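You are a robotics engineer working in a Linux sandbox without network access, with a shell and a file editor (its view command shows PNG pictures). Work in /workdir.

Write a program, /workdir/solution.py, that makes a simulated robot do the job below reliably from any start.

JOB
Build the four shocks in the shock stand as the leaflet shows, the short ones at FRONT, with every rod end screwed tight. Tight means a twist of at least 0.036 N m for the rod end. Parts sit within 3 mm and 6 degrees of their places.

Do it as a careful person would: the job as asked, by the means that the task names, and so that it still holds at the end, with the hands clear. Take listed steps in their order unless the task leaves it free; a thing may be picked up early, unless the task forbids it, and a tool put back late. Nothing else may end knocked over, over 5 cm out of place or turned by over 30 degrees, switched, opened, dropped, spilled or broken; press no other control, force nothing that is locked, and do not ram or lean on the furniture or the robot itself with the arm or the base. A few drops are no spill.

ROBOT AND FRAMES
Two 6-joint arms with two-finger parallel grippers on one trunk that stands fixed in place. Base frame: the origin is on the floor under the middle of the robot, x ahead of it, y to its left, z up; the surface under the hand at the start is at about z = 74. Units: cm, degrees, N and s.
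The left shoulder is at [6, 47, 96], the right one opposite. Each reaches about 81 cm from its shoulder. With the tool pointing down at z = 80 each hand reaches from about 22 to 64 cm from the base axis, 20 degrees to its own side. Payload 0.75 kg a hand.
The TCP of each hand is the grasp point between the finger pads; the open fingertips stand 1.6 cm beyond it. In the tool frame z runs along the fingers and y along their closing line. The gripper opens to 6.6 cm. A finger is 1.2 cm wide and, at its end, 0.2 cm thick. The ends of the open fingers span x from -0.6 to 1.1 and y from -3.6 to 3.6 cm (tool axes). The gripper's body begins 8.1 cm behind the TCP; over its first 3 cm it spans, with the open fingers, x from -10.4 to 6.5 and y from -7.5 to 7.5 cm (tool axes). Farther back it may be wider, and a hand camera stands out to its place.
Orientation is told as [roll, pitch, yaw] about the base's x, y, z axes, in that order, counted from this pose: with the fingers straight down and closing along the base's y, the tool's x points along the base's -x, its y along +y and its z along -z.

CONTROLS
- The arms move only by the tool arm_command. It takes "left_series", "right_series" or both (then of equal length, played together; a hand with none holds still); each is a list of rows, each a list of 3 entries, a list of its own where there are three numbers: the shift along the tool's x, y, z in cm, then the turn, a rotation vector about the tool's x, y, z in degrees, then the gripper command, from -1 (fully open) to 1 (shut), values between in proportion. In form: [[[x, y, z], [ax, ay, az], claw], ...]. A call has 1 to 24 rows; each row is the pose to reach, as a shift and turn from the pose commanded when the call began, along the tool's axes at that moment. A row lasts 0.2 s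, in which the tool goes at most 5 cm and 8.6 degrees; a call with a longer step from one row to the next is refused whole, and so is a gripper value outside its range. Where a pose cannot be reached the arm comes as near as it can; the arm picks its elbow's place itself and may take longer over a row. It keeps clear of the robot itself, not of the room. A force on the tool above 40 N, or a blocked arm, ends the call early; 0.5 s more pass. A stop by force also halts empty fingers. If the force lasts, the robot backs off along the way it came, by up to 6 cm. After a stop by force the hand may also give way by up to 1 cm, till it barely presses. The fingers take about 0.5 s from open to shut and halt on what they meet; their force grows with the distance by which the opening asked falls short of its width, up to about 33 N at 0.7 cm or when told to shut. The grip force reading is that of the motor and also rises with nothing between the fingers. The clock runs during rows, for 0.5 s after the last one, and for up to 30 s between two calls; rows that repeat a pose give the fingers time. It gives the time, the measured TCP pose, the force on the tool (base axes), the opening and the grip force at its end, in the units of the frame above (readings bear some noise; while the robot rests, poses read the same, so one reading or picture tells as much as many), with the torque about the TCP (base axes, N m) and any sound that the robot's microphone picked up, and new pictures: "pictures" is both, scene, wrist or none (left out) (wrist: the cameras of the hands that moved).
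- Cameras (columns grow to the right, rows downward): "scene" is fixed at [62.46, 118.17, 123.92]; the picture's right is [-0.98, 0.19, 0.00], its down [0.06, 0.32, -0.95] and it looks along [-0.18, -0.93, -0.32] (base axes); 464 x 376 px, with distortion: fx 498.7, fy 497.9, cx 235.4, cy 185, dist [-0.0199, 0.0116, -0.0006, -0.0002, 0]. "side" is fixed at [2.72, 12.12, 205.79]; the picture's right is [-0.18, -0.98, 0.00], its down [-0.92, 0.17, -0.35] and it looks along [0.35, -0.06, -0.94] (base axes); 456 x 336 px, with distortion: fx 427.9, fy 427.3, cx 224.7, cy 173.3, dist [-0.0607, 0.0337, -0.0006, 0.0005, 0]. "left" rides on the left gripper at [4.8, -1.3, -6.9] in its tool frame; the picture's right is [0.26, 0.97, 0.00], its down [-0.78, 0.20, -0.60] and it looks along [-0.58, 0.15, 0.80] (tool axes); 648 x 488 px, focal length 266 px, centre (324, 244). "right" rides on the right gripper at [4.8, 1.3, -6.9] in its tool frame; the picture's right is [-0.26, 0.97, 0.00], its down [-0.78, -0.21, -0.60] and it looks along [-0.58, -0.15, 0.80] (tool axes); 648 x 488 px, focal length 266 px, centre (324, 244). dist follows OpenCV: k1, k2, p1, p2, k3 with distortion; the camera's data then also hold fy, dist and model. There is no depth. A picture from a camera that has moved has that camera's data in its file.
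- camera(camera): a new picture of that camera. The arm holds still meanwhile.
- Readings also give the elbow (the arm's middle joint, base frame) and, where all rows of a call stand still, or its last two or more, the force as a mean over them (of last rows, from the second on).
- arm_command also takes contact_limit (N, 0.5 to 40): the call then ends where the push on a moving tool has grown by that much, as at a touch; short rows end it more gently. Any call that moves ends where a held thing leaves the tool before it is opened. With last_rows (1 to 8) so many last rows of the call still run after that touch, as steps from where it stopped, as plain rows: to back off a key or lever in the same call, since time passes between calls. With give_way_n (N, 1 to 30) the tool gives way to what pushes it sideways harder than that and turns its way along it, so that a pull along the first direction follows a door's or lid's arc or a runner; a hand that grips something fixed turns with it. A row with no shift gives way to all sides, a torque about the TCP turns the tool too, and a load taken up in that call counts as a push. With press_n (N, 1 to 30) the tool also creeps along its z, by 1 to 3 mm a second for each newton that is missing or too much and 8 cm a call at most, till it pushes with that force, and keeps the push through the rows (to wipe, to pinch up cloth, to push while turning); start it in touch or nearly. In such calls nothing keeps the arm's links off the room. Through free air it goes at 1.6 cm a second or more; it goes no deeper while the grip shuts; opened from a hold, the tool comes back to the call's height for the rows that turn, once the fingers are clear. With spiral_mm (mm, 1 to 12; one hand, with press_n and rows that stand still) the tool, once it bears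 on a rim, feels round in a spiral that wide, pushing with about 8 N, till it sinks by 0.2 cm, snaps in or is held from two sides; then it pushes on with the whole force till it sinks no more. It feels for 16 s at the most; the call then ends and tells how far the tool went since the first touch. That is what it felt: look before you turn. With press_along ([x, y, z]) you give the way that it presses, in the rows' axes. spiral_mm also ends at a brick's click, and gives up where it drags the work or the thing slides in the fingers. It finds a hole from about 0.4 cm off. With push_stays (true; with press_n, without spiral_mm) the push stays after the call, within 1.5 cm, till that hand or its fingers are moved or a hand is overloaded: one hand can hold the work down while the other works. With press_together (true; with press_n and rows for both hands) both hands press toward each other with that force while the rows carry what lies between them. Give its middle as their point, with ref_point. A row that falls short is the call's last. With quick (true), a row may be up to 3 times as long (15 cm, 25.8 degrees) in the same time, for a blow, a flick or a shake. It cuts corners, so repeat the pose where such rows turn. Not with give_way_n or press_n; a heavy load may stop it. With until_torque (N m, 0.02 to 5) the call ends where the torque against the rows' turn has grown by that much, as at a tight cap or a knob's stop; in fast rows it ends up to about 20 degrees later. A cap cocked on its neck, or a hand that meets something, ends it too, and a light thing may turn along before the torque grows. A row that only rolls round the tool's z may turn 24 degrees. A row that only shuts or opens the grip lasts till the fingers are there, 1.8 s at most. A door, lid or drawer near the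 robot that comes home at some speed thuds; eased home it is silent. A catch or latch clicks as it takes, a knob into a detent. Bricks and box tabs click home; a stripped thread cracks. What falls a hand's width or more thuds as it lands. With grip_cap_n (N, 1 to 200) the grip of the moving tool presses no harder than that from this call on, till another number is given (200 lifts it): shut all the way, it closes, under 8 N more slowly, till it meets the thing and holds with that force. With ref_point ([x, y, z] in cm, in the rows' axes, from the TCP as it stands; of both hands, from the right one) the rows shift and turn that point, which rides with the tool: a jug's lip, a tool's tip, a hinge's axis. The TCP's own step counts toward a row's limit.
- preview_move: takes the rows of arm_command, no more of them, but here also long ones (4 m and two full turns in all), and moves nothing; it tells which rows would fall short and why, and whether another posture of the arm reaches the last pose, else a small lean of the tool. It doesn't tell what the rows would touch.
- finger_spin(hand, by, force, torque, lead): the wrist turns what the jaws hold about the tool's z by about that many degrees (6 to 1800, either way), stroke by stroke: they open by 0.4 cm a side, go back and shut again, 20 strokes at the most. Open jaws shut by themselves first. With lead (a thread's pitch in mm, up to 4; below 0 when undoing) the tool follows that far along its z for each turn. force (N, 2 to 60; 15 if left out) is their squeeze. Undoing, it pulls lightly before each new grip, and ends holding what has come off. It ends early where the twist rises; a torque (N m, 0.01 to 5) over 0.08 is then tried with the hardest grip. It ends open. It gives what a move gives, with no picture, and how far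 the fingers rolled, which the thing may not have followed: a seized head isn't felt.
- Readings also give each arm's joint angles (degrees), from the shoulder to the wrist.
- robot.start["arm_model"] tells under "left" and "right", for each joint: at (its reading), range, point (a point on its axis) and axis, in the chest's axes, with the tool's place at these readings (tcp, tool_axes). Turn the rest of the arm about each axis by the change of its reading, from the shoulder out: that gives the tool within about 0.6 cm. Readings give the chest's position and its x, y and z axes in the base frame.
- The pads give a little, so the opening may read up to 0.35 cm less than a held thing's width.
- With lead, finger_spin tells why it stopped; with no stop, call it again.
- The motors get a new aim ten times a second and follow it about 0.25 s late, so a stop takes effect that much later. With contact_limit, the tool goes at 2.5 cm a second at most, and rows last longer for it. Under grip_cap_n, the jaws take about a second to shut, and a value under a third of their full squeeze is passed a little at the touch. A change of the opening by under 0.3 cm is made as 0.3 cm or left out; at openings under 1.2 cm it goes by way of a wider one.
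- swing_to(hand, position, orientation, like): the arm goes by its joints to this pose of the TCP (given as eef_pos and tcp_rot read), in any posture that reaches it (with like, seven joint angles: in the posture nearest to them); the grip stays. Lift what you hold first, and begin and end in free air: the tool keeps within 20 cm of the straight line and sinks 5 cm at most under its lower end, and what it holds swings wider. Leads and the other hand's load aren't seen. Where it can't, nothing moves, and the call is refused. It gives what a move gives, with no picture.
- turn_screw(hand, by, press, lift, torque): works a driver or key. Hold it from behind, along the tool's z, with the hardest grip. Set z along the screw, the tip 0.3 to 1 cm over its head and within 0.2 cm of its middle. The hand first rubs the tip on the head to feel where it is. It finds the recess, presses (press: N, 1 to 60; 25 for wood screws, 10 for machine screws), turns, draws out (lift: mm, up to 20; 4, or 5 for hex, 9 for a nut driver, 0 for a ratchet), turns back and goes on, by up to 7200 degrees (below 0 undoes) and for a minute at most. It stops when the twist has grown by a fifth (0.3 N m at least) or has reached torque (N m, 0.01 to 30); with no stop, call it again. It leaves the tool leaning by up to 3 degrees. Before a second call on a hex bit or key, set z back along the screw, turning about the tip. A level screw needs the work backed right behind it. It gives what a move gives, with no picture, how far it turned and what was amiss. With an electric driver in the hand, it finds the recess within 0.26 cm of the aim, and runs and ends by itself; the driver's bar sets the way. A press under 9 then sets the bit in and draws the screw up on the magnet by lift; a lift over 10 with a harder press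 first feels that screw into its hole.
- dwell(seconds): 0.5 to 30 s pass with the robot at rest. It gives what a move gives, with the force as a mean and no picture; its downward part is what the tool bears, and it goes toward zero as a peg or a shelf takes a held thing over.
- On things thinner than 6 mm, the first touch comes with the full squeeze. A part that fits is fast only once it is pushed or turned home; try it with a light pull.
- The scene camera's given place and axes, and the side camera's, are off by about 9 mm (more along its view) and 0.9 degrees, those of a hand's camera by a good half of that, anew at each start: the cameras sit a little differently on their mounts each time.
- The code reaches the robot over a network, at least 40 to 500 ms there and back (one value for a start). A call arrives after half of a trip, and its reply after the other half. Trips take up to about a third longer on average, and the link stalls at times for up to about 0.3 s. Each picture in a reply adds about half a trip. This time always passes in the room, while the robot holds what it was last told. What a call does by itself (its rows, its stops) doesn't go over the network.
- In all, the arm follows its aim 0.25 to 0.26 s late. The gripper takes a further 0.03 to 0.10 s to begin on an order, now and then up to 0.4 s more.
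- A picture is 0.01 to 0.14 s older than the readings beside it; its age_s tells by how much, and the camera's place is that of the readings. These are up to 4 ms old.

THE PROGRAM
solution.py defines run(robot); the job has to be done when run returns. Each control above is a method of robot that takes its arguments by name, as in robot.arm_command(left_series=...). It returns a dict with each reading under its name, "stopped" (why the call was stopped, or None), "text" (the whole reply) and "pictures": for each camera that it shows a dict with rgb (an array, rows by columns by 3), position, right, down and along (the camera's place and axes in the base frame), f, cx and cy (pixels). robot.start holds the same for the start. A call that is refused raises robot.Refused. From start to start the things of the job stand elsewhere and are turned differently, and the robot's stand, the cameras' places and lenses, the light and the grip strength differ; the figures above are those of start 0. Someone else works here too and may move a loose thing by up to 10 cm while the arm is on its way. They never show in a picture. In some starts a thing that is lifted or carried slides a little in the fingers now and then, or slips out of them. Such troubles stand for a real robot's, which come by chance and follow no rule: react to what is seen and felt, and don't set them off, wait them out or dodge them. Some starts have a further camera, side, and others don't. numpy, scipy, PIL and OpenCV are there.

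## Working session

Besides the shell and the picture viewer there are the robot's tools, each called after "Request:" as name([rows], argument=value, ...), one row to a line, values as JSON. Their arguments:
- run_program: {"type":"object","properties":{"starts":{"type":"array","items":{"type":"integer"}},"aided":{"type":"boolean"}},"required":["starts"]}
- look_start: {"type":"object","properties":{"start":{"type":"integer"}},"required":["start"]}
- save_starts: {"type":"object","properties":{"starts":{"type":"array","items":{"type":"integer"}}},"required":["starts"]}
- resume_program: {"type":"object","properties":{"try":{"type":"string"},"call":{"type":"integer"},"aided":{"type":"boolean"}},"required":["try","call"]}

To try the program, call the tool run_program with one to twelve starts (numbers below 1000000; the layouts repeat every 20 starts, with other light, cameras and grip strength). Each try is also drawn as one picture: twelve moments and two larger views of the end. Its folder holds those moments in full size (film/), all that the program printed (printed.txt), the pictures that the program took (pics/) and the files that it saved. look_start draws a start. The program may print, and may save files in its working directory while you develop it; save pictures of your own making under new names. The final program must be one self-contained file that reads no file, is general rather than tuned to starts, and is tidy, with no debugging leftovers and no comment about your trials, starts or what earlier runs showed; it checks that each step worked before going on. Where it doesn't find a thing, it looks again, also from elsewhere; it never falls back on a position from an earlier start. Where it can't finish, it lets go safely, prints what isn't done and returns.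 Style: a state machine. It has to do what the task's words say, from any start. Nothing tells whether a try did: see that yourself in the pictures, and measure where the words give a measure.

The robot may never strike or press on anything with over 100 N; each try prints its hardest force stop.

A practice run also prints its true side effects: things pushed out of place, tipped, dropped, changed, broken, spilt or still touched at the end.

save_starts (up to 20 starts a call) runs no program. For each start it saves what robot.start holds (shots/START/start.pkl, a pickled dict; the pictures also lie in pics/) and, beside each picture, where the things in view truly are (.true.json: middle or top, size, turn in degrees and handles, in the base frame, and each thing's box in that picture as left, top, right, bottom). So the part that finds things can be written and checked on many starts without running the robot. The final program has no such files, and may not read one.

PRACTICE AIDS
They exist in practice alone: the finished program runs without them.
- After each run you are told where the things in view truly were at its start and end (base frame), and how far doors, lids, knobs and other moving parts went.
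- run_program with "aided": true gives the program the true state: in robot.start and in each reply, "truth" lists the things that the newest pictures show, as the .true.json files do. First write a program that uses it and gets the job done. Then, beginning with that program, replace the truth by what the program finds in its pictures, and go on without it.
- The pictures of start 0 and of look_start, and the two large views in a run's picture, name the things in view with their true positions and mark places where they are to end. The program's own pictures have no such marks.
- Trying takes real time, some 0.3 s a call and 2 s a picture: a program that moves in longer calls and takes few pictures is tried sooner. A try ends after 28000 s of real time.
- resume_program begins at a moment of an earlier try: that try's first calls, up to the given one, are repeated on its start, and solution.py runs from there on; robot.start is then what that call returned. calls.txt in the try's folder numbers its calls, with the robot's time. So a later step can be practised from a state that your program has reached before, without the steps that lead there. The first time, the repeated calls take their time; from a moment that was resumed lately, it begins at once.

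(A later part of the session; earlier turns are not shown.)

```bash
cd /workdir && cat src/10_core.py src/20_hand.py | cut -c1-170 | head -c 29000
```

```text
from copy import copy
from functools import cached_property, lru_cache
from itertools import product

import cv2
import numpy as np
from scipy.optimize import linear_sum_assignment
from scipy.spatial import ConvexHull

cv2.setNumThreads(1)

# Lengths are in cm and angles in degrees. The bench frame has its origin under the middle of the row of sockets,
# y along the row toward FRONT, x away from the lettering, and z as in the base frame.
UP = np.array([0.0, 0.0, 1.0])
TABLE_Z = 74.0
BOARD = np.array([[-16.0, -32.0, TABLE_Z], [9.96, 32.0, 74.9]])
PLATE = np.array([[-4.16, -10.29, 74.9], [2.9, 10.29, 75.95]])
BLOCK = np.array([[-2.0, -9.61, 75.95], [2.01, 9.61, 77.32]])
RACK = np.array([[4.7, 10.55, 74.9], [8.3, 30.95, 76.55]])
RACK_HOLES = [np.array([6.5, 12.5 + 5.5 * k, 75.25]) for k in range(4)]
WALL_Y = -56.0
SOCKET_PITCH = 4.8
SOCKET_Y = [SOCKET_PITCH * k for k in (1.5, 0.5, -0.5, -1.5)]
RING_IN, RING_OUT, RING_Z = 1.225, 1.665, 78.04


class Trouble(Exception):
    """A step did not come off; the state machine decides how to go on."""


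# ---------------------------------------------------------------------------------------------------------------------
# Geometry
# ---------------------------------------------------------------------------------------------------------------------

def norm(v, **kw):
    return np.linalg.norm(v, **kw)


def unit(v):
    return np.asarray(v, float) / max(norm(v), 1e-12)


def wrap(angle, period=360.0):
    return (angle + period / 2) % period - period / 2


def bearing(v):
    return np.degrees(np.arctan2(v[1], v[0]))


def between(a, b):
    return np.degrees(np.arccos(np.clip(unit(a) @ unit(b), -1, 1)))


def turn(v):
    """Rotation matrix of a rotation vector."""
    return cv2.Rodrigues(np.radians(np.asarray(v, float)))[0]


def turn_of(R):
    """Rotation vector of a rotation matrix."""
    v = np.array([R[2, 1] - R[1, 2], R[0, 2] - R[2, 0], R[1, 0] - R[0, 1]]) / 2
    s, c = norm(v), (np.trace(R) - 1) / 2
    if c < -0.99:
        return np.degrees(cv2.Rodrigues(R)[0].ravel())
    return np.degrees(v * (np.arctan2(s, c) / s if s > 1e-9 else 1.0))


def turn_onto(a, b):
    """The least rotation that takes direction a to direction b."""
    axis = np.cross(a, b)
    return turn(unit(axis if norm(axis) > 1e-9 else across(a)[0]) * between(a, b))


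def across(axis):
    """Two unit vectors square to the axis and to each other."""
    u = unit(np.cross(axis, UP if abs(axis[2]) < 0.9 else [0.0, 1.0, 0.0]))
    return u, np.cross(axis, u)


def rot_y(angle):
    c, s = np.cos(np.radians(angle)), np.sin(np.radians(angle))
    return np.array([[c, 0, s], [0, 1, 0], [-s, 0, c]])


def rot_z(angle):
    c, s = np.cos(np.radians(angle)), np.sin(np.radians(angle))
    return np.array([[c, -s, 0], [s, c, 0], [0, 0, 1]])


def squared_up(M):
    u, _, v = np.linalg.svd(M)
    return u @ v


def tool_axes(heading, lean):
    """Fingers down with a level closing line. The camera looks toward the heading; the fingers lean that way."""
    return rot_z(heading) @ rot_y(180.0 - lean)


def heading_of(pose):
    return bearing(pose.R[:, 1]) - 90.0


class Pose:
    """A rigid frame: origin p and axes R (as columns)."""

    def __init__(self, p, R):
        self.p, self.R = np.array(p, float), R

    def __matmul__(self, other):
        return Pose(self.p + self.R @ other.p, self.R @ other.R)

    def inverse(self):
        return Pose(-self.R.T @ self.p, self.R.T)

    def out_of(self, points):
        return self.p + np.asarray(points) @ self.R.T

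    def into(self, points):
        return (np.asarray(points) - self.p) @ self.R

    def shifted(self, shift):
        return Pose(self.p + shift, self.R)

    def nudged(self, d):
        return Pose(self.p + d[:3], turn(d[3:]) @ self.R)

    def minus(self, other):
        return np.r_[self.p - other.p, turn_of(self.R @ other.R.T)]

    def turned_about(self, point, R):
        return Pose(point + R @ (self.p - point), R @ self.R)

    def line_to(self, goal, step, turn_step=6.0):
        d = goal.minus(self)
        n = int(max(1, np.ceil(norm(d[:3]) / step), np.ceil(norm(d[3:]) / turn_step)))
        return [self.nudged(d * k / n) for k in range(1, n + 1)]


def box(low, high):
    return np.array([[x, y, z] for x in (low[0], high[0]) for y in (low[1], high[1]) for z in (low[2], high[2])], float)


def lathe(profile, sides=24):
    """Points on the circles of a body of revolution about z, given as (z, radius) pairs."""
    t = np.arange(sides) * 2 * np.pi / sides
    return np.vstack([np.c_[r * np.cos(t), r * np.sin(t), np.full(sides, z)] for z, r in profile])


def prism(low, high, radius):
    return lathe([(low, radius * 1.05), (high, radius * 1.05)], 8)


def along_lines(corners, step):
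    """Points along a chain of corners."""
    return np.vstack([np.linspace(a, b, int(norm(b - a) / step) + 2) for a, b in zip(corners, corners[1:])])


class Solids:
    """Convex bodies, each with its corners and its faces (outward normal, offset)."""

    FACES = 10

    def __init__(self, corners=(), faces=None):
        self.corners = list(corners)
        if faces is None:
            faces = [np.resize(np.unique(ConvexHull(c).equations.round(5), axis=0), (self.FACES, 4)) for c in corners]
        self.faces = np.reshape(faces, (-1, self.FACES, 4))

    def __add__(self, other):
        return Solids(self.corners + other.corners, np.vstack([self.faces, other.faces]))

    def placed(self, pose):
        normals = self.faces[..., :3] @ pose.R.T
        offsets = self.faces[..., 3:] - normals @ pose.p[:, None]
        return Solids([pose.out_of(c) for c in self.corners], np.concatenate([normals, offsets], 2))

    @cached_property
    def points(self):
        """The corners, and some points inside."""
        return np.vstack([np.vstack([c, (c[::2] + c.mean(0)) / 2, c.mean(0)]) for c in self.corners])

    def _heights(self, points):
        faces = self.faces.transpose(1, 0, 2).astype(np.float32)
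        return faces[..., :3] @ np.asarray(points, np.float32).T + faces[..., 3:]

    def gap(self, points):
        """A lower bound of the distance to the nearest of the points; negative if one lies inside."""
        return float(self._heights(points).max(0).min(initial=50.0))

    def hide(self, points, eye, grow):
        """For each body, which of the points it hides from the eye."""
        a, b = self._heights(points) - grow, self._heights(eye[None]) - grow
        t = a / np.where(a == b, 1e-9, a - b)
        enter, leave = np.where(a > 0, np.where(b > 0, 2, t), 0).max(0), np.where(b > 0, t, 1).min(0)
        return enter < leave


def over_board(point):
    return (BOARD[0, :2] < point[:2]).all() and (point[:2] < BOARD[1, :2]).all()


STAND = Solids([box(*PLATE), box(*BLOCK), box(*RACK)]
               + [prism(BLOCK[1, 2], RING_Z, RING_OUT) + [0, y, 0] for y in SOCKET_Y])


# ---------------------------------------------------------------------------------------------------------------------
# Arm kinematics and their calibration
# ---------------------------------------------------------------------------------------------------------------------

JOINTS = [0, 1, 3, 4, 5, 6]
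TOOL_DOWN = np.diag([-1.0, 1.0, -1.0])


def read_pose(reading, side):
    roll, pitch, yaw = reading[side + "_tcp_rot"]
    return Pose(reading[side + "_eef_pos"], rot_z(yaw) @ rot_y(pitch) @ turn([roll, 0, 0]) @ TOOL_DOWN)


def given_camera(picture):
    return Pose(picture["position"], squared_up(np.array([picture[k] for k in ("right", "down", "along")]).T))


class Linkage:
    """The arm as its motors read it: waist, shoulder, elbow and a spherical wrist."""

    def __init__(self, model, chest):
        points, at = np.array(model["point"]), model["at"]
        self.sign = np.sign(model["axis"][0][2])
        self.shoulder = points[1] + np.round(chest, 1)
        upper = points[3] - points[1]
        self.upper, self.fore = norm(upper), norm(points[5] - points[3])
        self.tool = norm(model["tcp"] - points[5])
        self.crank = np.degrees(np.arctan2(upper @ rot_z(self.sign * at[0])[:, 0], upper[2])) - at[1]
        self.limits = np.array(model["range"])[JOINTS]

    def elbow(self, q):
        return self.shoulder + rot_z(self.sign * q[0]) @ rot_y(q[1] + self.crank)[:, 2] * self.upper

    def forward(self, q):
        fore = rot_z(self.sign * q[0]) @ rot_y(q[1] + q[2])
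        R = fore @ rot_z(self.sign * q[3]) @ rot_y(q[4]) @ rot_z(self.sign * q[5])
        return Pose(self.elbow(q) + fore[:, 2] * self.fore + R[:, 2] * self.tool, R)

    def inverse(self, pose):
        """Joint angles with the elbow up, or None where the wrist is out of reach."""
        w = pose.p - pose.R[:, 2] * self.tool - self.shoulder
        c = (w @ w - self.upper ** 2 - self.fore ** 2) / (2 * self.upper * self.fore)
        if abs(c) >= 1:
            return None
        bend = np.arccos(c)
        rise = np.arctan2(np.hypot(w[0], w[1]), w[2]) - np.arctan2(self.fore * np.sin(bend), self.upper + self.fore * c)
        waist, shoulder, elbow = bearing(w), np.degrees(rise) - self.crank, np.degrees(bend) + self.crank
        W = (rot_z(waist) @ rot_y(shoulder + elbow)).T @ pose.R
        return np.array([self.sign * waist, shoulder, elbow, self.sign * bearing(W[:2, 2]),
                         np.degrees(np.arccos(np.clip(W[2, 2], -1, 1))), self.sign * bearing([-W[2, 0], W[2, 1]])])

    def refined(self, q, pose, weight):
        """Joint angles that agree best with a coarse reading q and a reading of the tool's pose."""
        here = self.forward(q)
        J = np.array([self.forward(q + d).minus(here) for d in np.eye(6) * 0.01]).T / 0.01 * weight[:, None]
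        return q + np.linalg.solve(J.T @ J + np.eye(6), J.T @ (pose.minus(here) * weight))


class Calibration:
    """Where the tool and its camera truly are in the bench frame for given motor angles, learned from pictures.

    The unknowns: the camera's seat (6), joint offsets (6), the shoulder's place and turn (6) and sag of two joints."""

    SPREAD = np.r_[0.6, 0.4, 0.8, [0.5] * 3, 1.5, 1.0, 1.0, 3.0, 2.5, 3.0, 2.0, 2.0, 0.6, 0.5, 0.5, 3.0, 0.4, 0.4]
    SCATTER = np.diag([0.02] * 3 + [0.04] * 3) ** 2

    def __init__(self, linkage, mount):
        self.linkage, self.mount = linkage, mount
        self.guess_bench(np.zeros(2), 0.0)

    def guess_bench(self, middle, yaw):
        """Start afresh from a rough idea of where the stand is in the base frame."""
        shoulder = self.linkage.shoulder
        self.prior = np.zeros(20)
        self.prior[12:15] = rot_z(-yaw) @ (shoulder - np.r_[middle, 0.0]) - shoulder
        self.prior[17] = -yaw
        self.x, self.cov = self.prior.copy(), np.diag(self.SPREAD ** 2)
        self.fixes = []

    def _offsets(self, q, x):
        upper, fore = np.sin(np.radians([q[1] + self.linkage.crank, q[1] + q[2]]))
        return x[6:12] + np.array([0, x[18] * (upper + 0.6 * fore - 1.2), x[19] * (fore - 0.9), 0, 0, 0])

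    def base(self, x=None):
        """The base frame within the bench frame."""
        x = self.x if x is None else x
        R, shoulder = rot_z(x[17]) @ turn([x[15], x[16], 0]), self.linkage.shoulder
        return Pose(shoulder + x[12:15] - R @ shoulder, R)

    def stand(self):
        """The stand's middle and yaw in the base frame."""
        bench = self.base().inverse()
        return bench.p[:2], bearing(bench.R[:, 0])

    def shoulder(self):
        return self.linkage.shoulder + self.x[12:15]

    def elbow(self, q):
        return self.base().out_of(self.linkage.elbow(q))

    def tool(self, q, x=None):
        x = self.x if x is None else x
        return self.base(x) @ self.linkage.forward(q + self._offsets(q, x))

    def lens(self, x=None):
        """The camera in the tool's frame."""
        x = self.x if x is None else x
        return self.mount.nudged(x[:6])

    def camera(self, q, x=None):
        return self.tool(q, x) @ self.lens(x)

    def joints(self, pose):
        q = self.linkage.inverse(self.base().inverse() @ pose)
        return None if q is None else q - self._offsets(q - self.x[6:12], self.x)

    def _slopes(self, q):
        here = self.camera(q)
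        return np.array([self.camera(q, self.x + d).minus(here) for d in np.eye(20) * 0.01]).T / 0.01

    def camera_doubt(self, q):
        J = self._slopes(q)
        return J @ self.cov @ J.T + self.SCATTER

    def learn(self, q, camera, information):
        """Take in one camera pose measured against the bench."""
        H = information
        self.fixes.append([q, camera, H - H @ np.linalg.solve(H + np.linalg.inv(self.SCATTER), H), self._slopes(q)])
        del self.fixes[20:-40]
        for _ in range(3):
            self._solve(relinearise=len(self.fixes) < 12)

    def _solve(self, relinearise):
        H = np.diag(self.SPREAD ** -2.0)
        g = H @ (self.x - self.prior)
        for fix in self.fixes:
            if relinearise:
                fix[3] = self._slopes(fix[0])
            q, camera, W, J = fix
            r = self.camera(q).minus(camera)
            weight = 1 / (1 + r @ W @ r / 20) if len(self.fixes) > 5 and fix is not self.fixes[-1] else 1.0
            H += weight * J.T @ W @ J
            g += weight * J.T @ W @ r
        self.cov = np.linalg.inv(H)
        self.x = self.x - self.cov @ g


# ---------------------------------------------------------------------------------------------------------------------
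# Moving a hand
# ---------------------------------------------------------------------------------------------------------------------

FULL_OPENING = 6.6
# A finger's cross sections in the tool's frame: z, from x, to x, thickness outward from the pad.
FINGER = [(1.55, -0.3, 0.9, 0.2), (-4.0, -2.1, 2.7, 2.4), (-5.0, -2.1, 3.5, 2.9), (-8.0, -2.1, 2.7, 2.9)]
PAD = along_lines(np.array([[FINGER[k][side], 0, FINGER[k][0]] for k, side in ((1, 1), (0, 1), (0, 2), (1, 2))]), 0.03)
# The finger rail, the body, the camera's bracket and housing, and the wrist.
GRIPPER = [box((-1.7, -7.5, -10.5), (2.7, 7.5, -7.7)), box((-3.9, -2.6, -17.0), (2.7, 2.6, -8.1)),
           box((-10.6, -2.3, -14.0), (-3.9, 2.3, -8.5)), box((-4.0, -4.0, -26.0), (4.0, 4.0, -17.0))]
FOREARM = Solids([prism(0.0, 32.0, 4.5)])
PARKED = np.array([0.0, -5.0, 100.0, 0.0, 85.0, 0.0])
# Sag and friction of the joints: a constant, and a share for each cm that the hand sinks as the joint turns a degree.
HAND_WEIGHT_AT = np.array([-1.0, 0.0, -10.0])
SAG = np.array([[0, -0.21, 0.19, 0, 0, 0], [0, 1.58, 0.61, 4.5, 2.07, 0]])
DRAG = np.array([[0.26, -0.07, 0.38, 0.14, 0.14, 0.32], [0, 0.92, 0, 0, 0, 0]])


def claw_for(opening):
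    return float(np.clip(1 - 2 * opening / FULL_OPENING, -1, 1))


class Gripper:
    """The room that a gripper takes up, in the tool's frame."""

    def __init__(self, lens):
        self.body = Solids(GRIPPER + [box([2.7, lens[1] - 1.2, -10.0], [6.75, lens[1] + 1.4, -6.9])])
        sections = [np.array([[a, 0, z], [b, 0, z], [b, w, z], [a, w, z]]) for z, a, b, w in FINGER]
        edges = np.vstack([along_lines(np.array(sections)[:, k], 0.7) for k in range(4)])
        self.sides = [(way, Solids([np.vstack(sections[:2]) * [1, way, 1], np.vstack(sections[1:]) * [1, way, 1]]),
                       edges * [1, way, 1]) for way in (-1, 1)]

    def fingers(self, opening):
        return sum((solids.placed(Pose([0, way * opening / 2, 0], np.eye(3))) for way, solids, _ in self.sides), Solids())

    @lru_cache(64)
    def solids(self, opening):
        return self.body + self.fingers(opening)

    @lru_cache(64)
    def points(self, opening):
        """Points along the edges."""
        body = [along_lines(corners[[0, 1, 3, 2, 0, 4, 5, 1, 5, 7, 3, 7, 6, 2, 6, 4]], 1.5) for corners in self.body.corners]
        fingers = [edges + [0, way * opening / 2, 0] for way, _, edges in self.sides]
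        return np.unique(np.vstack(body + fingers).round(3), axis=0)


class Hand:
    """One arm, driven through joint angles so that the friction of each joint can be allowed for."""

    def __init__(self, robot, side):
        start = robot.start
        self.robot, self.side = robot, side
        self.linkage = Linkage(start["arm_model"][side], start["chest position"])
        self.take_reading(start)
        self.aim, self.aim_known = self.linkage.forward(self.q), False
        self.calibration = Calibration(self.linkage, self.aim.inverse() @ given_camera(start["pictures"][side]))
        self.gripper = Gripper(self.calibration.mount.p)
        self.claw = self.claw_sent = -1.0
        self.load = self.held = None
        self.gain = np.ones(3, np.float32)
        self.parked, self.mishaps = False, []

    def take_reading(self, reply):
        coarse = np.array(reply[self.side + "_joint angles"])[JOINTS]
        self.q = self.linkage.refined(coarse, read_pose(reply, self.side), np.array([4.0] * 3 + [1.0] * 3))
        self.opening = reply[self.side + "_opening"]
        self.reply = reply

    def pose(self):
        return self.calibration.tool(self.q)

    def solids(self):
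        """The gripper, the forearm and the load, in the bench frame."""
        pose, elbow = self.pose(), self.calibration.elbow(self.q)
        forearm = Pose(elbow, turn_onto(UP, pose.out_of(-self.linkage.tool * UP) - elbow))
        solids = self.gripper.solids(round(self.opening, 1)).placed(pose) + FOREARM.placed(forearm)
        return solids + self.load.kind.solids.placed(pose @ self.held) if self.load else solids

    def looking(self, target, R, distance, row=115):
        """The pose with the given axes from which the camera has a target in that row, ahead of the fingers."""
        lens = self.calibration.lens()
        return Pose(target - R @ lens.out_of(unit([0.0, (row - 244) / 266, 1.0]) * distance), R)

    def azimuth(self, point):
        return bearing(point - self.calibration.shoulder())

    def slack(self, pose):
        """Degrees by which the joints stay inside their comfortable ranges at a pose; negative if they do not."""
        q = self.calibration.joints(pose)
        if q is None:
            return -90.0
        limits = self.linkage.limits
        inside = np.minimum(q - limits[:, 0], limits[:, 1] - q) - [4, 2.5, 4, 4, 4, 4]
        return min(inside.min(), (q[2] - self.linkage.crank - 26) / 2, q[4] - 14, 110 - abs(q[3]),
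                   3 * (self.calibration.elbow(q)[1] - WALL_Y - 4))

    def joints(self, pose):
        q = self.calibration.joints(pose)
        if q is None:
            raise Trouble("a pose is out of the %s arm's reach" % self.side)
        return q

    def sag_and_drag(self, q):
        """How far the arm's weight pulls each joint off its aim, and how far friction holds it back."""
        heights = np.array([self.linkage.forward(q + d).out_of(HAND_WEIGHT_AT)[2] for d in np.eye(7, 6)])
        lever = heights[6] - heights[:6]
        return SAG[0] + SAG[1] * lever, DRAG[0] + DRAG[1] * np.abs(lever)

    def send(self, rows, **options):
        """One call with rows of a commanded pose and a gripper command. Returns why it stopped, if it did."""
        back = self.aim.inverse()
        series = [[(back @ pose).p.tolist(), turn_of(back.R @ pose.R).tolist(), claw] for pose, claw in rows]
        self.take_reading(self.robot.arm_command(**{self.side + "_series": series}, **options))
        (self.aim, self.claw_sent), self.parked = rows[-1], False
        stopped = self.reply["stopped"] or ("it is out of reach" if "hand out of reach" in self.reply["text"] else None)
        if stopped:
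            self.aim, self.aim_known = self.linkage.forward(self.q - self.sag_and_drag(self.q)[0]), False
        return stopped

    def command(self, aims, claws, **options):
        """Work the fingers, then go through motor angles, with rows put in between where a step is too long."""
        rows, last = [(self.aim, self.claw)] * (self.claw != self.claw_sent), self.aim
        pace = 3 if options.get("quick") else 1
        for q, claw in zip(aims, claws):
            goal = self.linkage.forward(q)
            rows += [(pose, claw) for pose in last.line_to(goal, 4.8 * pace, 8.4 * pace)]
            last = goal
        calls = (self.send(rows[k:k + 24], **options) for k in range(0, len(rows), 24))
        return next((stopped for stopped in calls if stopped), None)

    def regain_aim(self):
        """Command the present pose absolutely, where the commanded pose is in doubt. Only in free air."""
        if self.aim_known:
            return
        q = self.q - self.sag_and_drag(self.q)[0]
        pose = self.linkage.forward(q)
        R = pose.R @ TOOL_DOWN
        angles = [bearing([R[2, 2], R[2, 1]]), -np.degrees(np.arcsin(R[2, 0])), bearing(R[:2, 0])]
        try:
            reply = self.robot.swing_to(hand=self.side, position=pose.p.tolist(),
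                                        orientation=[float(a) for a in angles], like=np.insert(q, 2, 0.0).tolist())
        except self.robot.Refused:
            return
        self.take_reading(reply)
        self.aim, self.aim_known = pose, not reply["stopped"]

    def follow_joints(self, path, openings=(), **options):
        """Go through motor angles, leading each joint by its sag and friction. Openings, if given, go with them."""
        aims, last, way = [], self.q, np.zeros(6)
        for q in path:
            sag, drag = self.sag_and_drag(q)
            way = np.clip(way + (q - last) / 0.06, -1, 1)
            aims.append(q - sag + way * drag)
            last = q
        aims += [aims[-1], last - sag]
        stopped = self.command(aims, [claw_for(opening) for opening in openings] + [self.claw] * len(aims), **options)
        if stopped and "until_torque" not in options:
            self.mishaps.append(self.calibration.tool(last))
            raise Trouble("the %s arm stopped: %s" % (self.side, stopped))
        if np.abs(self.q - last).max() > 2.0:
            self.aim_known = False
        return stopped

    def follow(self, poses, **options):
        return self.follow_joints([self.joints(pose) for pose in poses], **options)

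    def straight(self, goal, step=1.5, **options):
        return self.follow(self.pose().line_to(goal, step), **options)

    def joint_path(self, start, goal):
        """Joint angles from start to goal, slow at both ends."""
        d = self.linkage.forward(goal).minus(self.linkage.forward(start))
        rows = max(np.abs((goal - start) / [4, 4, 6, 7, 7, 8]).max(), norm(d[:3]) / 4.0, norm(d[3:]) / 7.5)
        t = np.linspace(0, 1, int(np.ceil(rows * 1.2)) + 2)[1:]
        return [start + (goal - start) * (0.6 * k + 0.4 * k * k * (3 - 2 * k)) for k in t]

    def creep(self, goal, point, rows=1, **options):
        """Bring a point of the tool to where it is at the goal pose. Waist and elbow are the coarsest joints
        sideways, so they stay put where a small tilt of the tool makes up for them."""
        def at(q):
            pose = self.calibration.tool(q)
            return Pose(pose.out_of(point), pose.R)

        here, fine, weight = at(self.q), np.eye(6)[[1, 3, 4, 5]], np.array([50.0] * 3 + [1.0] * 3)
        J = np.array([at(self.q + 0.01 * d).minus(here) for d in fine]).T / 0.01
        wanted = Pose(goal.out_of(point), goal.R).minus(here)
        step = np.linalg.lstsq(J * weight[:, None], wanted * weight, rcond=None)[0]
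        q = self.q + step @ fine if norm((J @ step - wanted)[3:]) < 1.5 else self.joints(goal)
        self.follow_joints(list(np.linspace(self.q, q, rows + 1)[1:]), **options)

    def settle(self, goal, point, sideways=0.06, upright=0.15, tries=5):
        """Creep until the readings put a point of the tool where it is at the goal pose."""
        for _ in range(tries):
            here = self.pose()
            miss = goal.out_of(point) - here.out_of(point)
            if norm(miss[:2]) < sideways and abs(miss[2]) < upright and norm(goal.minus(here)[3:]) < 2.0:
                return
            self.creep(goal, point)

    def want_opening(self, opening):
        self.claw = claw_for(opening)

    def set_opening(self, opening):
        self.want_opening(opening)
        self.send([(self.aim, self.claw)])
```

```bash
cd /workdir && cat src/50_world.py; cat src/30_view.py
```

```text
# ---------------------------------------------------------------------------------------------------------------------
# What is where
# ---------------------------------------------------------------------------------------------------------------------

FLOOR = Solids([box(*BOARD), box((-90, -120, 70), (90, 120, TABLE_Z)), box((-90, -90, 70), (90, WALL_Y, 150))])
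# The robot's own trunk, in the base frame.
TRUNK = Solids([np.array([[x, y, z] for x, z in ((-30, 70), (24, 70), (14, 97), (-30, 97)) for y in (-60, 60)], float)])
LEAFLET_WIDTH, LEAFLET_HEIGHT, LEAFLET_SLANT = 44.0, 23.0, 11.0


def tent(foot, low, high):
    """The standing leaflet, whose foot runs along the y axis of a pose."""
    section = ((0, 0), (LEAFLET_SLANT, LEAFLET_HEIGHT), (2.4 * LEAFLET_SLANT, 0))
    return Solids([foot.out_of([[x, y, z] for x, z in section for y in (low, high)])])


class World:
    """The loose parts, the mounted ones and the leaflet, kept up to date from the pictures."""

    def __init__(self):
        self.loose, self.mounted, self.views = [], [], []
        self.leaflet = tent(Pose([13, 0, TABLE_Z], np.eye(3)), -40, 40)

    def parts(self, *but):
        return sum((part.solids() for part in self.loose + self.mounted if part not in but), Solids())

    def cover(self, *but):
        return STAND + self.parts(*but)

    def cover_of(self, seat, *but):
        """All that may hide the shock under a seat."""
        return self.cover(*but, *[part for part in self.mounted if seat.is_under(part)])

    def views_of(self, part, most=7):
        """The newest picture that has the part in it, and the nearest of the others."""
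        middle = part.middle()
        views = [view for view in self.views if view.depth(middle) < 45 and view.shows(middle[None])[0]]
        return views[-1:] + sorted(views[:-1], key=lambda view: norm(view.camera.p - middle))[:most - 1]

    def take_in_survey(self, views):
        self.views, self.loose = views, []
        self._find_leaflet()
        self.search_dampers(views)
        for view in views:
            self.search(view)
        for part in list(self.loose):
            votes = np.array([part.agreement(view, self.cover(part)) for view in self.views_of(part)] + [(0.5, 0.4)])
            if np.average(votes[:, 1], weights=votes[:, 0]) < 0.45:
                self.loose.remove(part)

    def take_in(self, view, target=None):
        """Follow or drop the loose parts that a new picture should show, and add those that are new."""
        self.views.append(view)
        del self.views[24:-16]
        for part in [part for part in self.loose if part.in_picture(view) and view.depth(part.middle()) < 32]:
            cover = self.cover(part)
            seen, share = part.agreement(view, cover)
            if seen > 0.5 and share < 0.6:
                moved = Part(part.kind, part.pose, part.spread)
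                moved.fit([view], cover)
                share = moved.agreement(view, cover)[1]
                if share > 0.6:
                    part.pose = moved.pose
                elif share < (0.35 if part.kind.paint else 0.25) and seen > 0.6:
                    self.loose.remove(part)
        self.search(view, target)
        self.search_dampers(self.views[-14:])

    def distrust(self, part):
        """Count a failure against a part. One that few pictures bore out is forgotten, to be found anew if it is there."""
        part.failures += 1
        self.loose = [other for other in self.loose if other is not part or part.failures < part.support]

    def examine(self, part, view):
        """Fit a part to a close picture and to the older ones that agree. Returns whether it is there."""
        cover = self.cover(part)
        views = [view] + [old for old in self.views_of(part, 4) if old is not view and part.agreement(old, cover)[1] > 0.6]
        spins, flips = (EYE_YAWS, {0, 180 * (part.tilt() > 60)}) if part.kind is ROD_END else ([0], [0])
        poses = [part.pose @ Pose(0 * UP, rot_z(spin)).turned_about(part.kind.middle, rot_y(flip)) for spin in spins for flip in flips]
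        trials = [Part(part.kind, pose, part.spread) for pose in poses]
        for trial in trials:
            trial.fit(views, cover)
        part.pose = max(trials, key=lambda trial: trial.borne_out([view] * 2 + views, cover)).pose
        seen, share = part.agreement(view, cover)
        return seen > 0.15 and share > (0.5 if part.kind.paint else 0.42)

    def rise_on(self, seat, old, new):
        """By how much the shock under a seat has risen from one picture to the next; None if it is out of sight."""
        cover = self.cover_of(seat)
        facing = seat.at(0.0, bearing(new.camera.p[:2] - seat.xy))
        coils = lathe([(z, LONG_SPRING.radius) for z in np.arange(SPRING_FOOT, seat.seated - 0.4, 0.08)])
        P = facing.out_of(coils[coils[:, 0] > 0.3])
        P = P[old.shows(P) & new.shows(P) & new.shows(P + UP) & ~cover.hide(P, new.camera.p, 0.2).any(0)]
        if len(P) < 80:
            return None
        colours = old.sample(old.project(P)[None])
        shifts = product(np.arange(-0.2, 0.21, 0.05), np.arange(-0.1, 1.01, 0.05))
        return min((np.abs(new.sample(new.project(P + facing.R @ [0, y, z])[None]) - colours).mean(), z) for y, z in shifts)[1]

    def seen_on(self, seat, yaws, views):
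        """The part that best explains the pictures, at any height on a seat."""
        cover = self.cover(*[part for part in self.mounted if part.kind is seat.kind and seat.is_under(part)])
        heights = np.arange(seat.seated, seat.entry + 0.3, 0.5)
        trials = [Part(seat.kind, seat.at(z, yaw), ON_SEAT) for z in heights for yaw in yaws]
        for trial in trials:
            trial.fit(views, cover)
            trial.support = trial.borne_out(views, cover) - 0.03 * (trial.pose.p[2] - seat.seated)
        return max(trials, key=lambda trial: trial.support)

    def eye_on(self, seat, view):
        """How the eye of the rod end on a seat is turned, from a picture between the fingers; None if it is not there."""
        view.fingers[:] = False
        seen = self.seen_on(seat, EYE_YAWS, [view])
        trials = [Part(ROD_END, Pose(seen.pose.p, rot_z(yaw)), ON_SEAT) for yaw in range(0, 180, 20)]
        for trial in trials:
            trial.fit([view], STAND, reaches=(4, 3, 2, 2, 1.5))
        best = max(trials, key=lambda trial: trial.agreement(view, STAND, 0.4)[1])
        return bearing(best.pose.R[:, 0]) if seen.support > 0.45 else None

    def search(self, view, target=None):
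        """Try every patch of paint that is not well explained as a part; of rivals the better supported one stays.
        The target, which is about to be taken, has to be explained better than the rest."""
        verdicts = [(part, *part.agreement(view, self.cover(part))) for part in self.loose if part.kind not in DAMPERS]
        unsure = [part for part, seen, share in verdicts if seen > 0.3 and share < (0.9 if part is target else 0.75)]
        known = view.fingers | view.mask_of(self.cover(*unsure), 0.15)
        for kind in KINDS[2:]:
            for hull in blobs(view, kind.paint, known):
                rivals = [part for part in unsure if part.kind.paint == kind.paint and part in self.loose
                          and overlap(part.silhouette(view), hull) > 0.3]
                cover = self.cover(*rivals)
                found = [part for part in guesses(kind, view, hull) if self._bears_out(part, view, cover)]
                if found:
                    best = max(found, key=lambda part: part.support)
                    if all(self.weigh(part, cover) < best.support for part in rivals):
                        same = next((part for part in rivals if part.kind is kind), best)
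                        same.pose, same.spread, same.support = best.pose, best.spread, best.support
                        self.loose = [part for part in self.loose if part not in rivals] + [same]

    def _bears_out(self, part, view, cover):
        if self.leaflet.hide(part.middle()[None], view.camera.p, -0.3).any():
            return False
        part.fit([view], cover)
        seen, share = part.agreement(view, cover)
        if seen < 0.45 or share < 0.5 or cover.gap(part.middle()[None]) < 0 or self.weigh(part, cover) < 0.35:
            return False
        return part.agreement(view, cover)[1] > 0.6 and (part.spread is RESTING or part.tilt() > 15)

    def weigh(self, part, cover, views=None):
        """Fit a part to its pictures; its support is about the number of those that bear it out."""
        views = views or self.views_of(part)
        part.fit(views, cover)
        votes = [seen * max(0.0, share - 0.4) / 0.6 for seen, share in (part.agreement(view, cover) for view in views)]
        part.support = sum(votes) * (1.0 if part.tilt() < 5 else 0.85)
        return part.support

    def search_dampers(self, views):
        """Keep the best supported poses, in the rack or fallen over, for the dampers that are missing or in doubt."""
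        unsure = [part for part in self.loose if part.kind in DAMPERS and (part.spread is FALLEN or part.support < 1)]
        wanted = [kind for kind in DAMPERS for _ in range(2 - sum(
            part.kind is kind and part not in unsure for part in self.loose + self.mounted))]
        cover = self.cover(*unsure, *[part for part in self.loose if part.support < 0.8])
        trials = [Part(part.kind, part.pose, part.spread) for part in unsure]
        for kind in set(wanted):
            trials += [Part(kind, Pose(hole, rot_z(90)), IN_HOLE) for hole in RACK_HOLES if cover.gap((hole + 4 * UP)[None]) > 0]
            trials += self._fallen(kind, views[-1], cover)
        for trial in trials:
            self.weigh(trial, cover, views[-1:] + [view for view in views[:-1] if view.depth(trial.middle()) < 40])
        kept = []
        # Silver has no colour to check, so its outline fits a gold damper in part.
        for part in sorted(unsure + trials, key=lambda part: -part.support * (1.5 if part.kind.paint else 1.0)):
            if part.support > 0.4 and part.kind in wanted and not any(map(part.clashes, kept)):
                same = next((old for old in unsure if old.kind is part.kind and old.clashes(part) and old not in kept), part)
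                same.pose, same.spread, same.support = part.pose, part.spread, part.support
                kept.append(same)
                wanted.remove(part.kind)
        self.loose = [part for part in self.loose if part not in unsure and (part.support > 1 or not any(map(part.clashes, kept)))] + kept

    def _fallen(self, kind, view, cover):
        """The few poses of a fallen damper that suit a picture best; propped up on something, it is nearer to the camera."""
        trials = list(fallen_guesses(kind, view, view.fingers | view.mask_of(cover + self.leaflet, 0.1)))
        for trial in trials:
            trial.fit([view], cover)
        trials.sort(key=lambda trial: -np.prod(np.power(trial.agreement(view, cover), [0.5, 1])))
        return [Part(kind, trial.pose.shifted(rise * unit(view.camera.p - trial.middle())), FALLEN)
                for trial in trials[:3] for rise in (0.0, 0.8, 1.6)]

    def _find_leaflet(self):
        """Its foot is the line on the table behind which every picture is brighter."""
        xs, ys = np.arange(10.5, 32, 0.25), np.arange(-45.0, 45.0)
        grid = np.stack(np.meshgrid(xs, ys, [TABLE_Z]), -1)[:, :, 0]
        votes, count = np.zeros(grid.shape[:2]), np.zeros(grid.shape[:2])
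        for view in self.views:
            seen = (view.shows(grid.reshape(-1, 3)) & (view.depth(grid).ravel() < 50)).reshape(count.shape)
            level = np.log(view.sample(view.project(grid))[..., 0] + 10)
            both = seen[:, 2:] & seen[:, :-2]
            votes[:, 1:-1] += both * np.clip((level[:, 2:] - level[:, :-2] - 0.08) / 0.12, 0, 1)
            count[:, 1:-1] += both
        step = np.pad(votes / np.maximum(count, 1.5), ((0, 0), (1, 1)))
        lines = [(x, yaw) for x in xs for yaw in np.arange(-30, 30.1, 1.0)]
        columns = np.array([(x - xs[0] - ys * np.tan(np.radians(yaw))) / 0.25 + 1.5 for x, yaw in lines])
        along = step[np.arange(len(ys)), np.clip(columns, 0, len(xs) + 1).astype(int)]
        runs = cv2.blur(along ** 2, (int(LEAFLET_WIDTH) - 3, 1), borderType=cv2.BORDER_CONSTANT)
        best, middle = np.unravel_index(runs.argmax(), runs.shape)
        foot = ys[(along[best] > 0.5) & (np.abs(ys - ys[middle]) < LEAFLET_WIDTH / 2 + 2)]
        if len(foot) > 10:
            x, yaw = lines[best]
            low, high = min(foot[0] - 1, foot[-1] - LEAFLET_WIDTH), max(foot[-1] + 1, foot[0] + LEAFLET_WIDTH)
            self.leaflet = tent(Pose([x - 0.15, 0, TABLE_Z], rot_z(yaw)), low, high)


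# ---------------------------------------------------------------------------------------------------------------------
# Pictures, and the camera's pose from the edges of the board and the stand
# ---------------------------------------------------------------------------------------------------------------------

WOOD = np.array([170.0, 144.0, 106.0], np.float32)
# Colour weights whose sum drops from the inside to the outside of an edge: board, plate, block, socket ring.
EDGE_COLOURS = np.array([[1, 0, -1], [-1, 0, 1], [-1, 1, 0], [0, 0.7, 0.5]], np.float32)
EDGE_SCATTER = np.array([0.8, 0.8, 0.7, 1.0])
# Each body of the stand hides the edges of a lower kind than its rank.
STAND_RANK = np.array([1, 2, 4, 3, 3, 3, 3])


def bench_edges(eye, cover):
    """Points on the bench's outlines that are seen from the eye, with tangent, outward direction and kind."""
    found = []
    for kind, (ends, step) in enumerate(((BOARD, 1.0), (PLATE, 0.4), (BLOCK, 0.4))):
        for a in range(3):
            b, c = (a + 1) % 3, (a + 2) % 3
            for i, j in ((0, 0), (0, 1), (1, 0), (1, 1)):
                on_outline = ((eye[b] > ends[i, b]) == bool(i)) != ((eye[c] > ends[j, c]) == bool(j))
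                striped = ends is PLATE and (a, i, j) == (1, 0, 0)
                if on_outline and not striped:
                    n = max(1, int((ends[1, a] - ends[0, a]) / step))
                    e = np.zeros((n, 10))
                    e[:, a] = ends[0, a] + (np.arange(n) + 0.5) / n * (ends[1, a] - ends[0, a])
                    e[:, [b, c, 3 + a, 6 + b, 6 + c, 9]] = ends[i, b], ends[j, c], 1, 2 * i - 1, 2 * j - 1, kind
                    found.append(e)
    out = lathe([(0.0, 1.0)])
    for y in SOCKET_Y:
        for radius, way in ((RING_IN, -1), (RING_OUT, 1)):
            found.append(np.c_[out * radius + [0, y, RING_Z], np.cross(UP, out), out * way, np.full(len(out), 3)])
    e = np.vstack(found)
    P, kind = e[:, :3], e[:, 9].astype(int)
    seen = ~((STAND.hide(P, eye, 0.12) & (kind < STAND_RANK[:, None])).any(0) | cover.hide(P, eye, 0.2).any(0))
    return P[seen], e[seen, 3:6], e[seen, 6:9], kind[seen]


class View:
    """One picture of a hand's camera, with the camera's pose in the bench frame."""

    def __init__(self, hand, picture, other=Solids()):
        calibration = hand.calibration
        self.hand = hand
        self.rgb, self.gain = picture["rgb"], hand.gain
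        self.size = np.array(self.rgb.shape[1::-1])
        self.f, self.centre = picture["f"], np.array([picture["cx"], picture["cy"]]) - 0.5
        read = given_camera(picture) @ calibration.mount.inverse()
        self.q = hand.linkage.refined(hand.q, read, np.array([50.0] * 3 + [100.0] * 3))
        self.camera = calibration.camera(self.q)
        grow = 0.1 + min(0.3, 2 * np.sqrt(calibration.cov[:3, :3].trace() / 3))
        self.fingers = self.mask_of(hand.gripper.fingers(hand.opening), grow, calibration.lens())
        self.fingers |= self.mask_of(other, 0.15)
        self.located = False

    def project(self, points, camera=None):
        X = (camera or self.camera).into(points)
        return X[..., :2] / np.maximum(X[..., 2:], 0.3) * self.f + self.centre

    def depth(self, points):
        return self.camera.into(points)[..., 2]

    def at_height(self, pixels, z):
        d = (np.asarray(pixels, float) - self.centre) / self.f
        d = np.concatenate([d, np.ones(d.shape[:-1] + (1,))], -1) @ self.camera.R.T
        return self.camera.p + d * ((z - self.camera.p[2]) / np.minimum(d[..., 2:], -1e-3))

    def shows(self, points, camera=None):
        """Which points lie in the picture and beside the fingers."""
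        pixels = self.project(points, camera)
        ok = ((pixels > 4) & (pixels < self.size - 5)).all(1) & ((camera or self.camera).into(points)[:, 2] > 2)
        cell = np.rint(pixels[ok]).astype(int)
        ok[ok] = ~self.fingers[cell[:, 1], cell[:, 0]]
        return ok

    def mask_of(self, solids, grow, camera=None):
        mask, margin = np.zeros(self.rgb.shape[:2], np.uint8), np.vstack([np.eye(3), -np.eye(3)]) * grow
        for corners in solids.corners:
            if ((camera or self.camera).into(corners)[:, 2] > 1).any():
                pixels = self.project((corners[:, None] + margin).reshape(-1, 3), camera)
                cv2.fillConvexPoly(mask, cv2.convexHull(np.clip(pixels * 8, -1e5, 1e5).astype(np.int32)), 1, shift=3)
        return mask > 0

    def sample(self, pixels):
        grid = np.asarray(pixels, np.float32)
        return self.gain * cv2.remap(self.rgb, grid[..., 0], grid[..., 1], cv2.INTER_LINEAR,
                                     borderMode=cv2.BORDER_REPLICATE)

    def profiles(self, pixels, normals, reach, aside):
        """Colours in half-pixel steps along each normal, on parallel lines that lie aside by the given pixels."""
        line = pixels[:, None] + np.arange(-reach - 3, reach + 3.01, 0.5)[:, None] * normals[:, None]
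        return np.array([self.sample(line + d * normals[:, None, ::-1] * [-1, 1]) for d in aside])

    def pull(self, points, normals, camera):
        """How far each point's image moves along its normal for a shift of the point in the bench frame."""
        X = camera.into(points)
        return np.c_[normals, -(normals * X[:, :2]).sum(1) / X[:, 2]] * self.f / X[:, 2:] @ camera.R.T

    def _match_bench(self, camera, edges, reach):
        P, along, out, kind = edges
        uv = self.project(P, camera)
        normal = (self.project(P + 0.01 * along, camera) - uv)[:, ::-1] * [-1, 1]
        length = norm(normal, axis=1)
        normal *= (np.sign((normal * (self.project(P + 0.01 * out, camera) - uv)).sum(1)) / (length + 1e-12))[:, None]
        ok = (length > 0.015) & self.shows(P, camera) & ((kind < 3) | (reach <= 4))
        P, uv, normal, kind = P[ok], uv[ok], normal[ok], kind[ok]
        if len(P) < 12:
            return None
        profile = self.profiles(uv, normal, reach, (-1, 0, 1)).mean(0)
        level = (profile * EDGE_COLOURS[kind][:, None]).sum(2)
        offset, ok = strongest_edges(profile, (level[:, :-4] - level[:, 4:]) / 7.0, reach)
        return (P[ok], (uv + offset[:, None] * normal)[ok], normal[ok], kind[ok], len(P)) if ok.sum() >= 12 else None

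    def _track(self, camera, edges, reaches, expected, stiffness):
        for reach in reaches:
            match = self._match_bench(camera, edges, reach)
            if match is None:
                return None
            P, uv, normal, kind, sought = match
            for width in reach / np.array([2.0, 3.0, 4.0, 4.0]):
                r = ((self.project(P, camera) - uv) * normal).sum(1)
                pull = self.pull(P, normal, camera)
                J = np.c_[-pull, np.radians(np.cross(pull, P - camera.p))]
                w = 1 / (1 + (r / width) ** 2) ** 2 / np.maximum(EDGE_SCATTER[kind], width) ** 2
                H, g = (J.T * w) @ J, (J.T * w) @ r
                step = -np.linalg.solve(H + stiffness, g + stiffness @ camera.minus(expected))
                camera, g = camera.nudged(step), g + H @ step
        good = int((np.abs(r) < 0.7).sum())
        return good, good / sought, camera, H, g

    def locate(self, cover):
        """Fix the camera's pose on the bench and teach the calibration. Returns whether the bench was made out."""
        calibration = self.hand.calibration
        expected, doubt, first = calibration.camera(self.q), calibration.camera_doubt(self.q), not calibration.fixes
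        blur = self.f * (np.sqrt(doubt[:3, :3].trace()) / 25 + np.radians(np.sqrt(doubt[3:, 3:].trace())))
        reaches = [r for r in (20, 12, 6) if r < 4 * blur] + [3, 2]
        starts, scale = [expected], np.array([0.04] * 3 + [0.017] * 3)
        if blur > 4:
            size, way = np.linalg.eigh(doubt * np.outer(scale, scale))
            starts += [expected.nudged(s * way[:, k] * np.sqrt(size[k]) / scale) for k in (3, 4, 5) for s in (-1.2, 1.2)]
        stand = self.rough_stand() if first else None
        if stand and abs(stand[1]) < 20:
            starts.append(Pose(np.r_[stand[0], 0], rot_z(stand[1])).inverse() @ expected)
        edges = bench_edges(expected.p, cover)

        def best_of(cameras):
            tracks = (self._track(start, edges, reaches, expected, np.linalg.inv(doubt)) for start in cameras)
            return max((track for track in tracks if track), key=lambda track: track[0], default=[0] * 5)

        good, share, camera, H, g = best_of(starts)
        if first and good:
            # The row of sockets looks much the same when it is shifted by one socket.
            good, share, camera, H, g = best_of(camera.shifted([0, way * SOCKET_PITCH, 0]) for way in (0, 1, -1))
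        self.quality = good, share
        least, least_share = (200, 0.62) if first else (100, 0.55) if blur > 4 else (25, 0.35)
        if good >= least and share >= least_share:
            self.camera, self.located = camera, True
            calibration.learn(self.q, camera.nudged(-np.linalg.solve(H + np.diag([4.0] * 3 + [1.0] * 3), g)), H)
            self._balance(cover)
        return self.located

    def _balance(self, cover):
        """Scale the colours so that the board has its usual ones."""
        P = np.array([[x, y, BOARD[1, 2]] for x in np.arange(-15, 9.5) for y in np.arange(-31, 31.5)])
        P = P[self.shows(P) & ~(STAND + cover).hide(P, self.camera.p, 0.6).any(0)]
        if len(P) > 60:
            colours = self.sample(self.project(P)[None])[0] / self.gain
            level = colours.sum(1, keepdims=True) + 1
            gain = WOOD / np.median(colours / level, 0) / np.percentile(level, 60)
            self.gain = self.hand.gain = gain.astype(np.float32)

    def rough_stand(self):
        """Middle and yaw of the teal block in this view's present frame, or None unless all of it shows."""
        r, g, b = np.moveaxis(cv2.GaussianBlur(self.rgb.astype(np.float32), (0, 0), 1.0), 2, 0)
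        wood = (r > 1.2 * b) & (r > 1.05 * g) & (r < 1.5 * g) & (r > 60)
        teal = cv2.morphologyEx(((g > 1.45 * r + 4) & (b > 1.3 * r)).astype(np.uint8), cv2.MORPH_CLOSE, np.ones((3, 3)))
        count, labels, stats, _ = cv2.connectedComponentsWithStats(teal)
        for k in 1 + np.argsort(-stats[1:count, cv2.CC_STAT_AREA])[:6]:
            blob = (labels == k).astype(np.uint8)
            around = cv2.dilate(blob, np.ones((41, 41))) > blob
            pixels = np.argwhere(blob)[:, ::-1]
            if len(pixels) < 300 or wood[around].mean() < 0.25:
                continue
            middle, sides, angle = cv2.minAreaRect(self.at_height(pixels, BLOCK[1, 2])[:, :2].astype(np.float32))
            if 16.5 < max(sides) < 24 and 3 < min(sides) < 7.5:
                return np.array(middle), wrap(angle + (90 if sides[0] > sides[1] else 0), 180)
        return None


def strongest_edges(profile, strength, reach):
    """In each colour profile, the offset of the strongest edge near its middle, and whether there is one.

    The strength is that of the change over two pixels; 1 is the least that counts."""
    s, n = np.arange(-reach - 2, reach + 2.01, 0.5), np.arange(len(profile))
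    best = np.where(np.abs(s) <= reach, strength * (1 - 0.5 * (s / (reach + 1)) ** 2), -1e9).argmax(1)
    near = profile[n[:, None], best[:, None] + np.arange(-2, 7)]
    jump = near[:, :1] - near[:, -1:]
    share = ((near - near[:, -1:]) * jump).sum(2) / ((jump ** 2).sum(2) + 1e-6)
    offset = s[best] - 1.75 + 0.5 * share[:, 1:-1].sum(1)
    return offset, (strength[n, best] > 1) & (np.abs(s[best]) < reach) & (np.abs(offset - s[best]) < 1)
```

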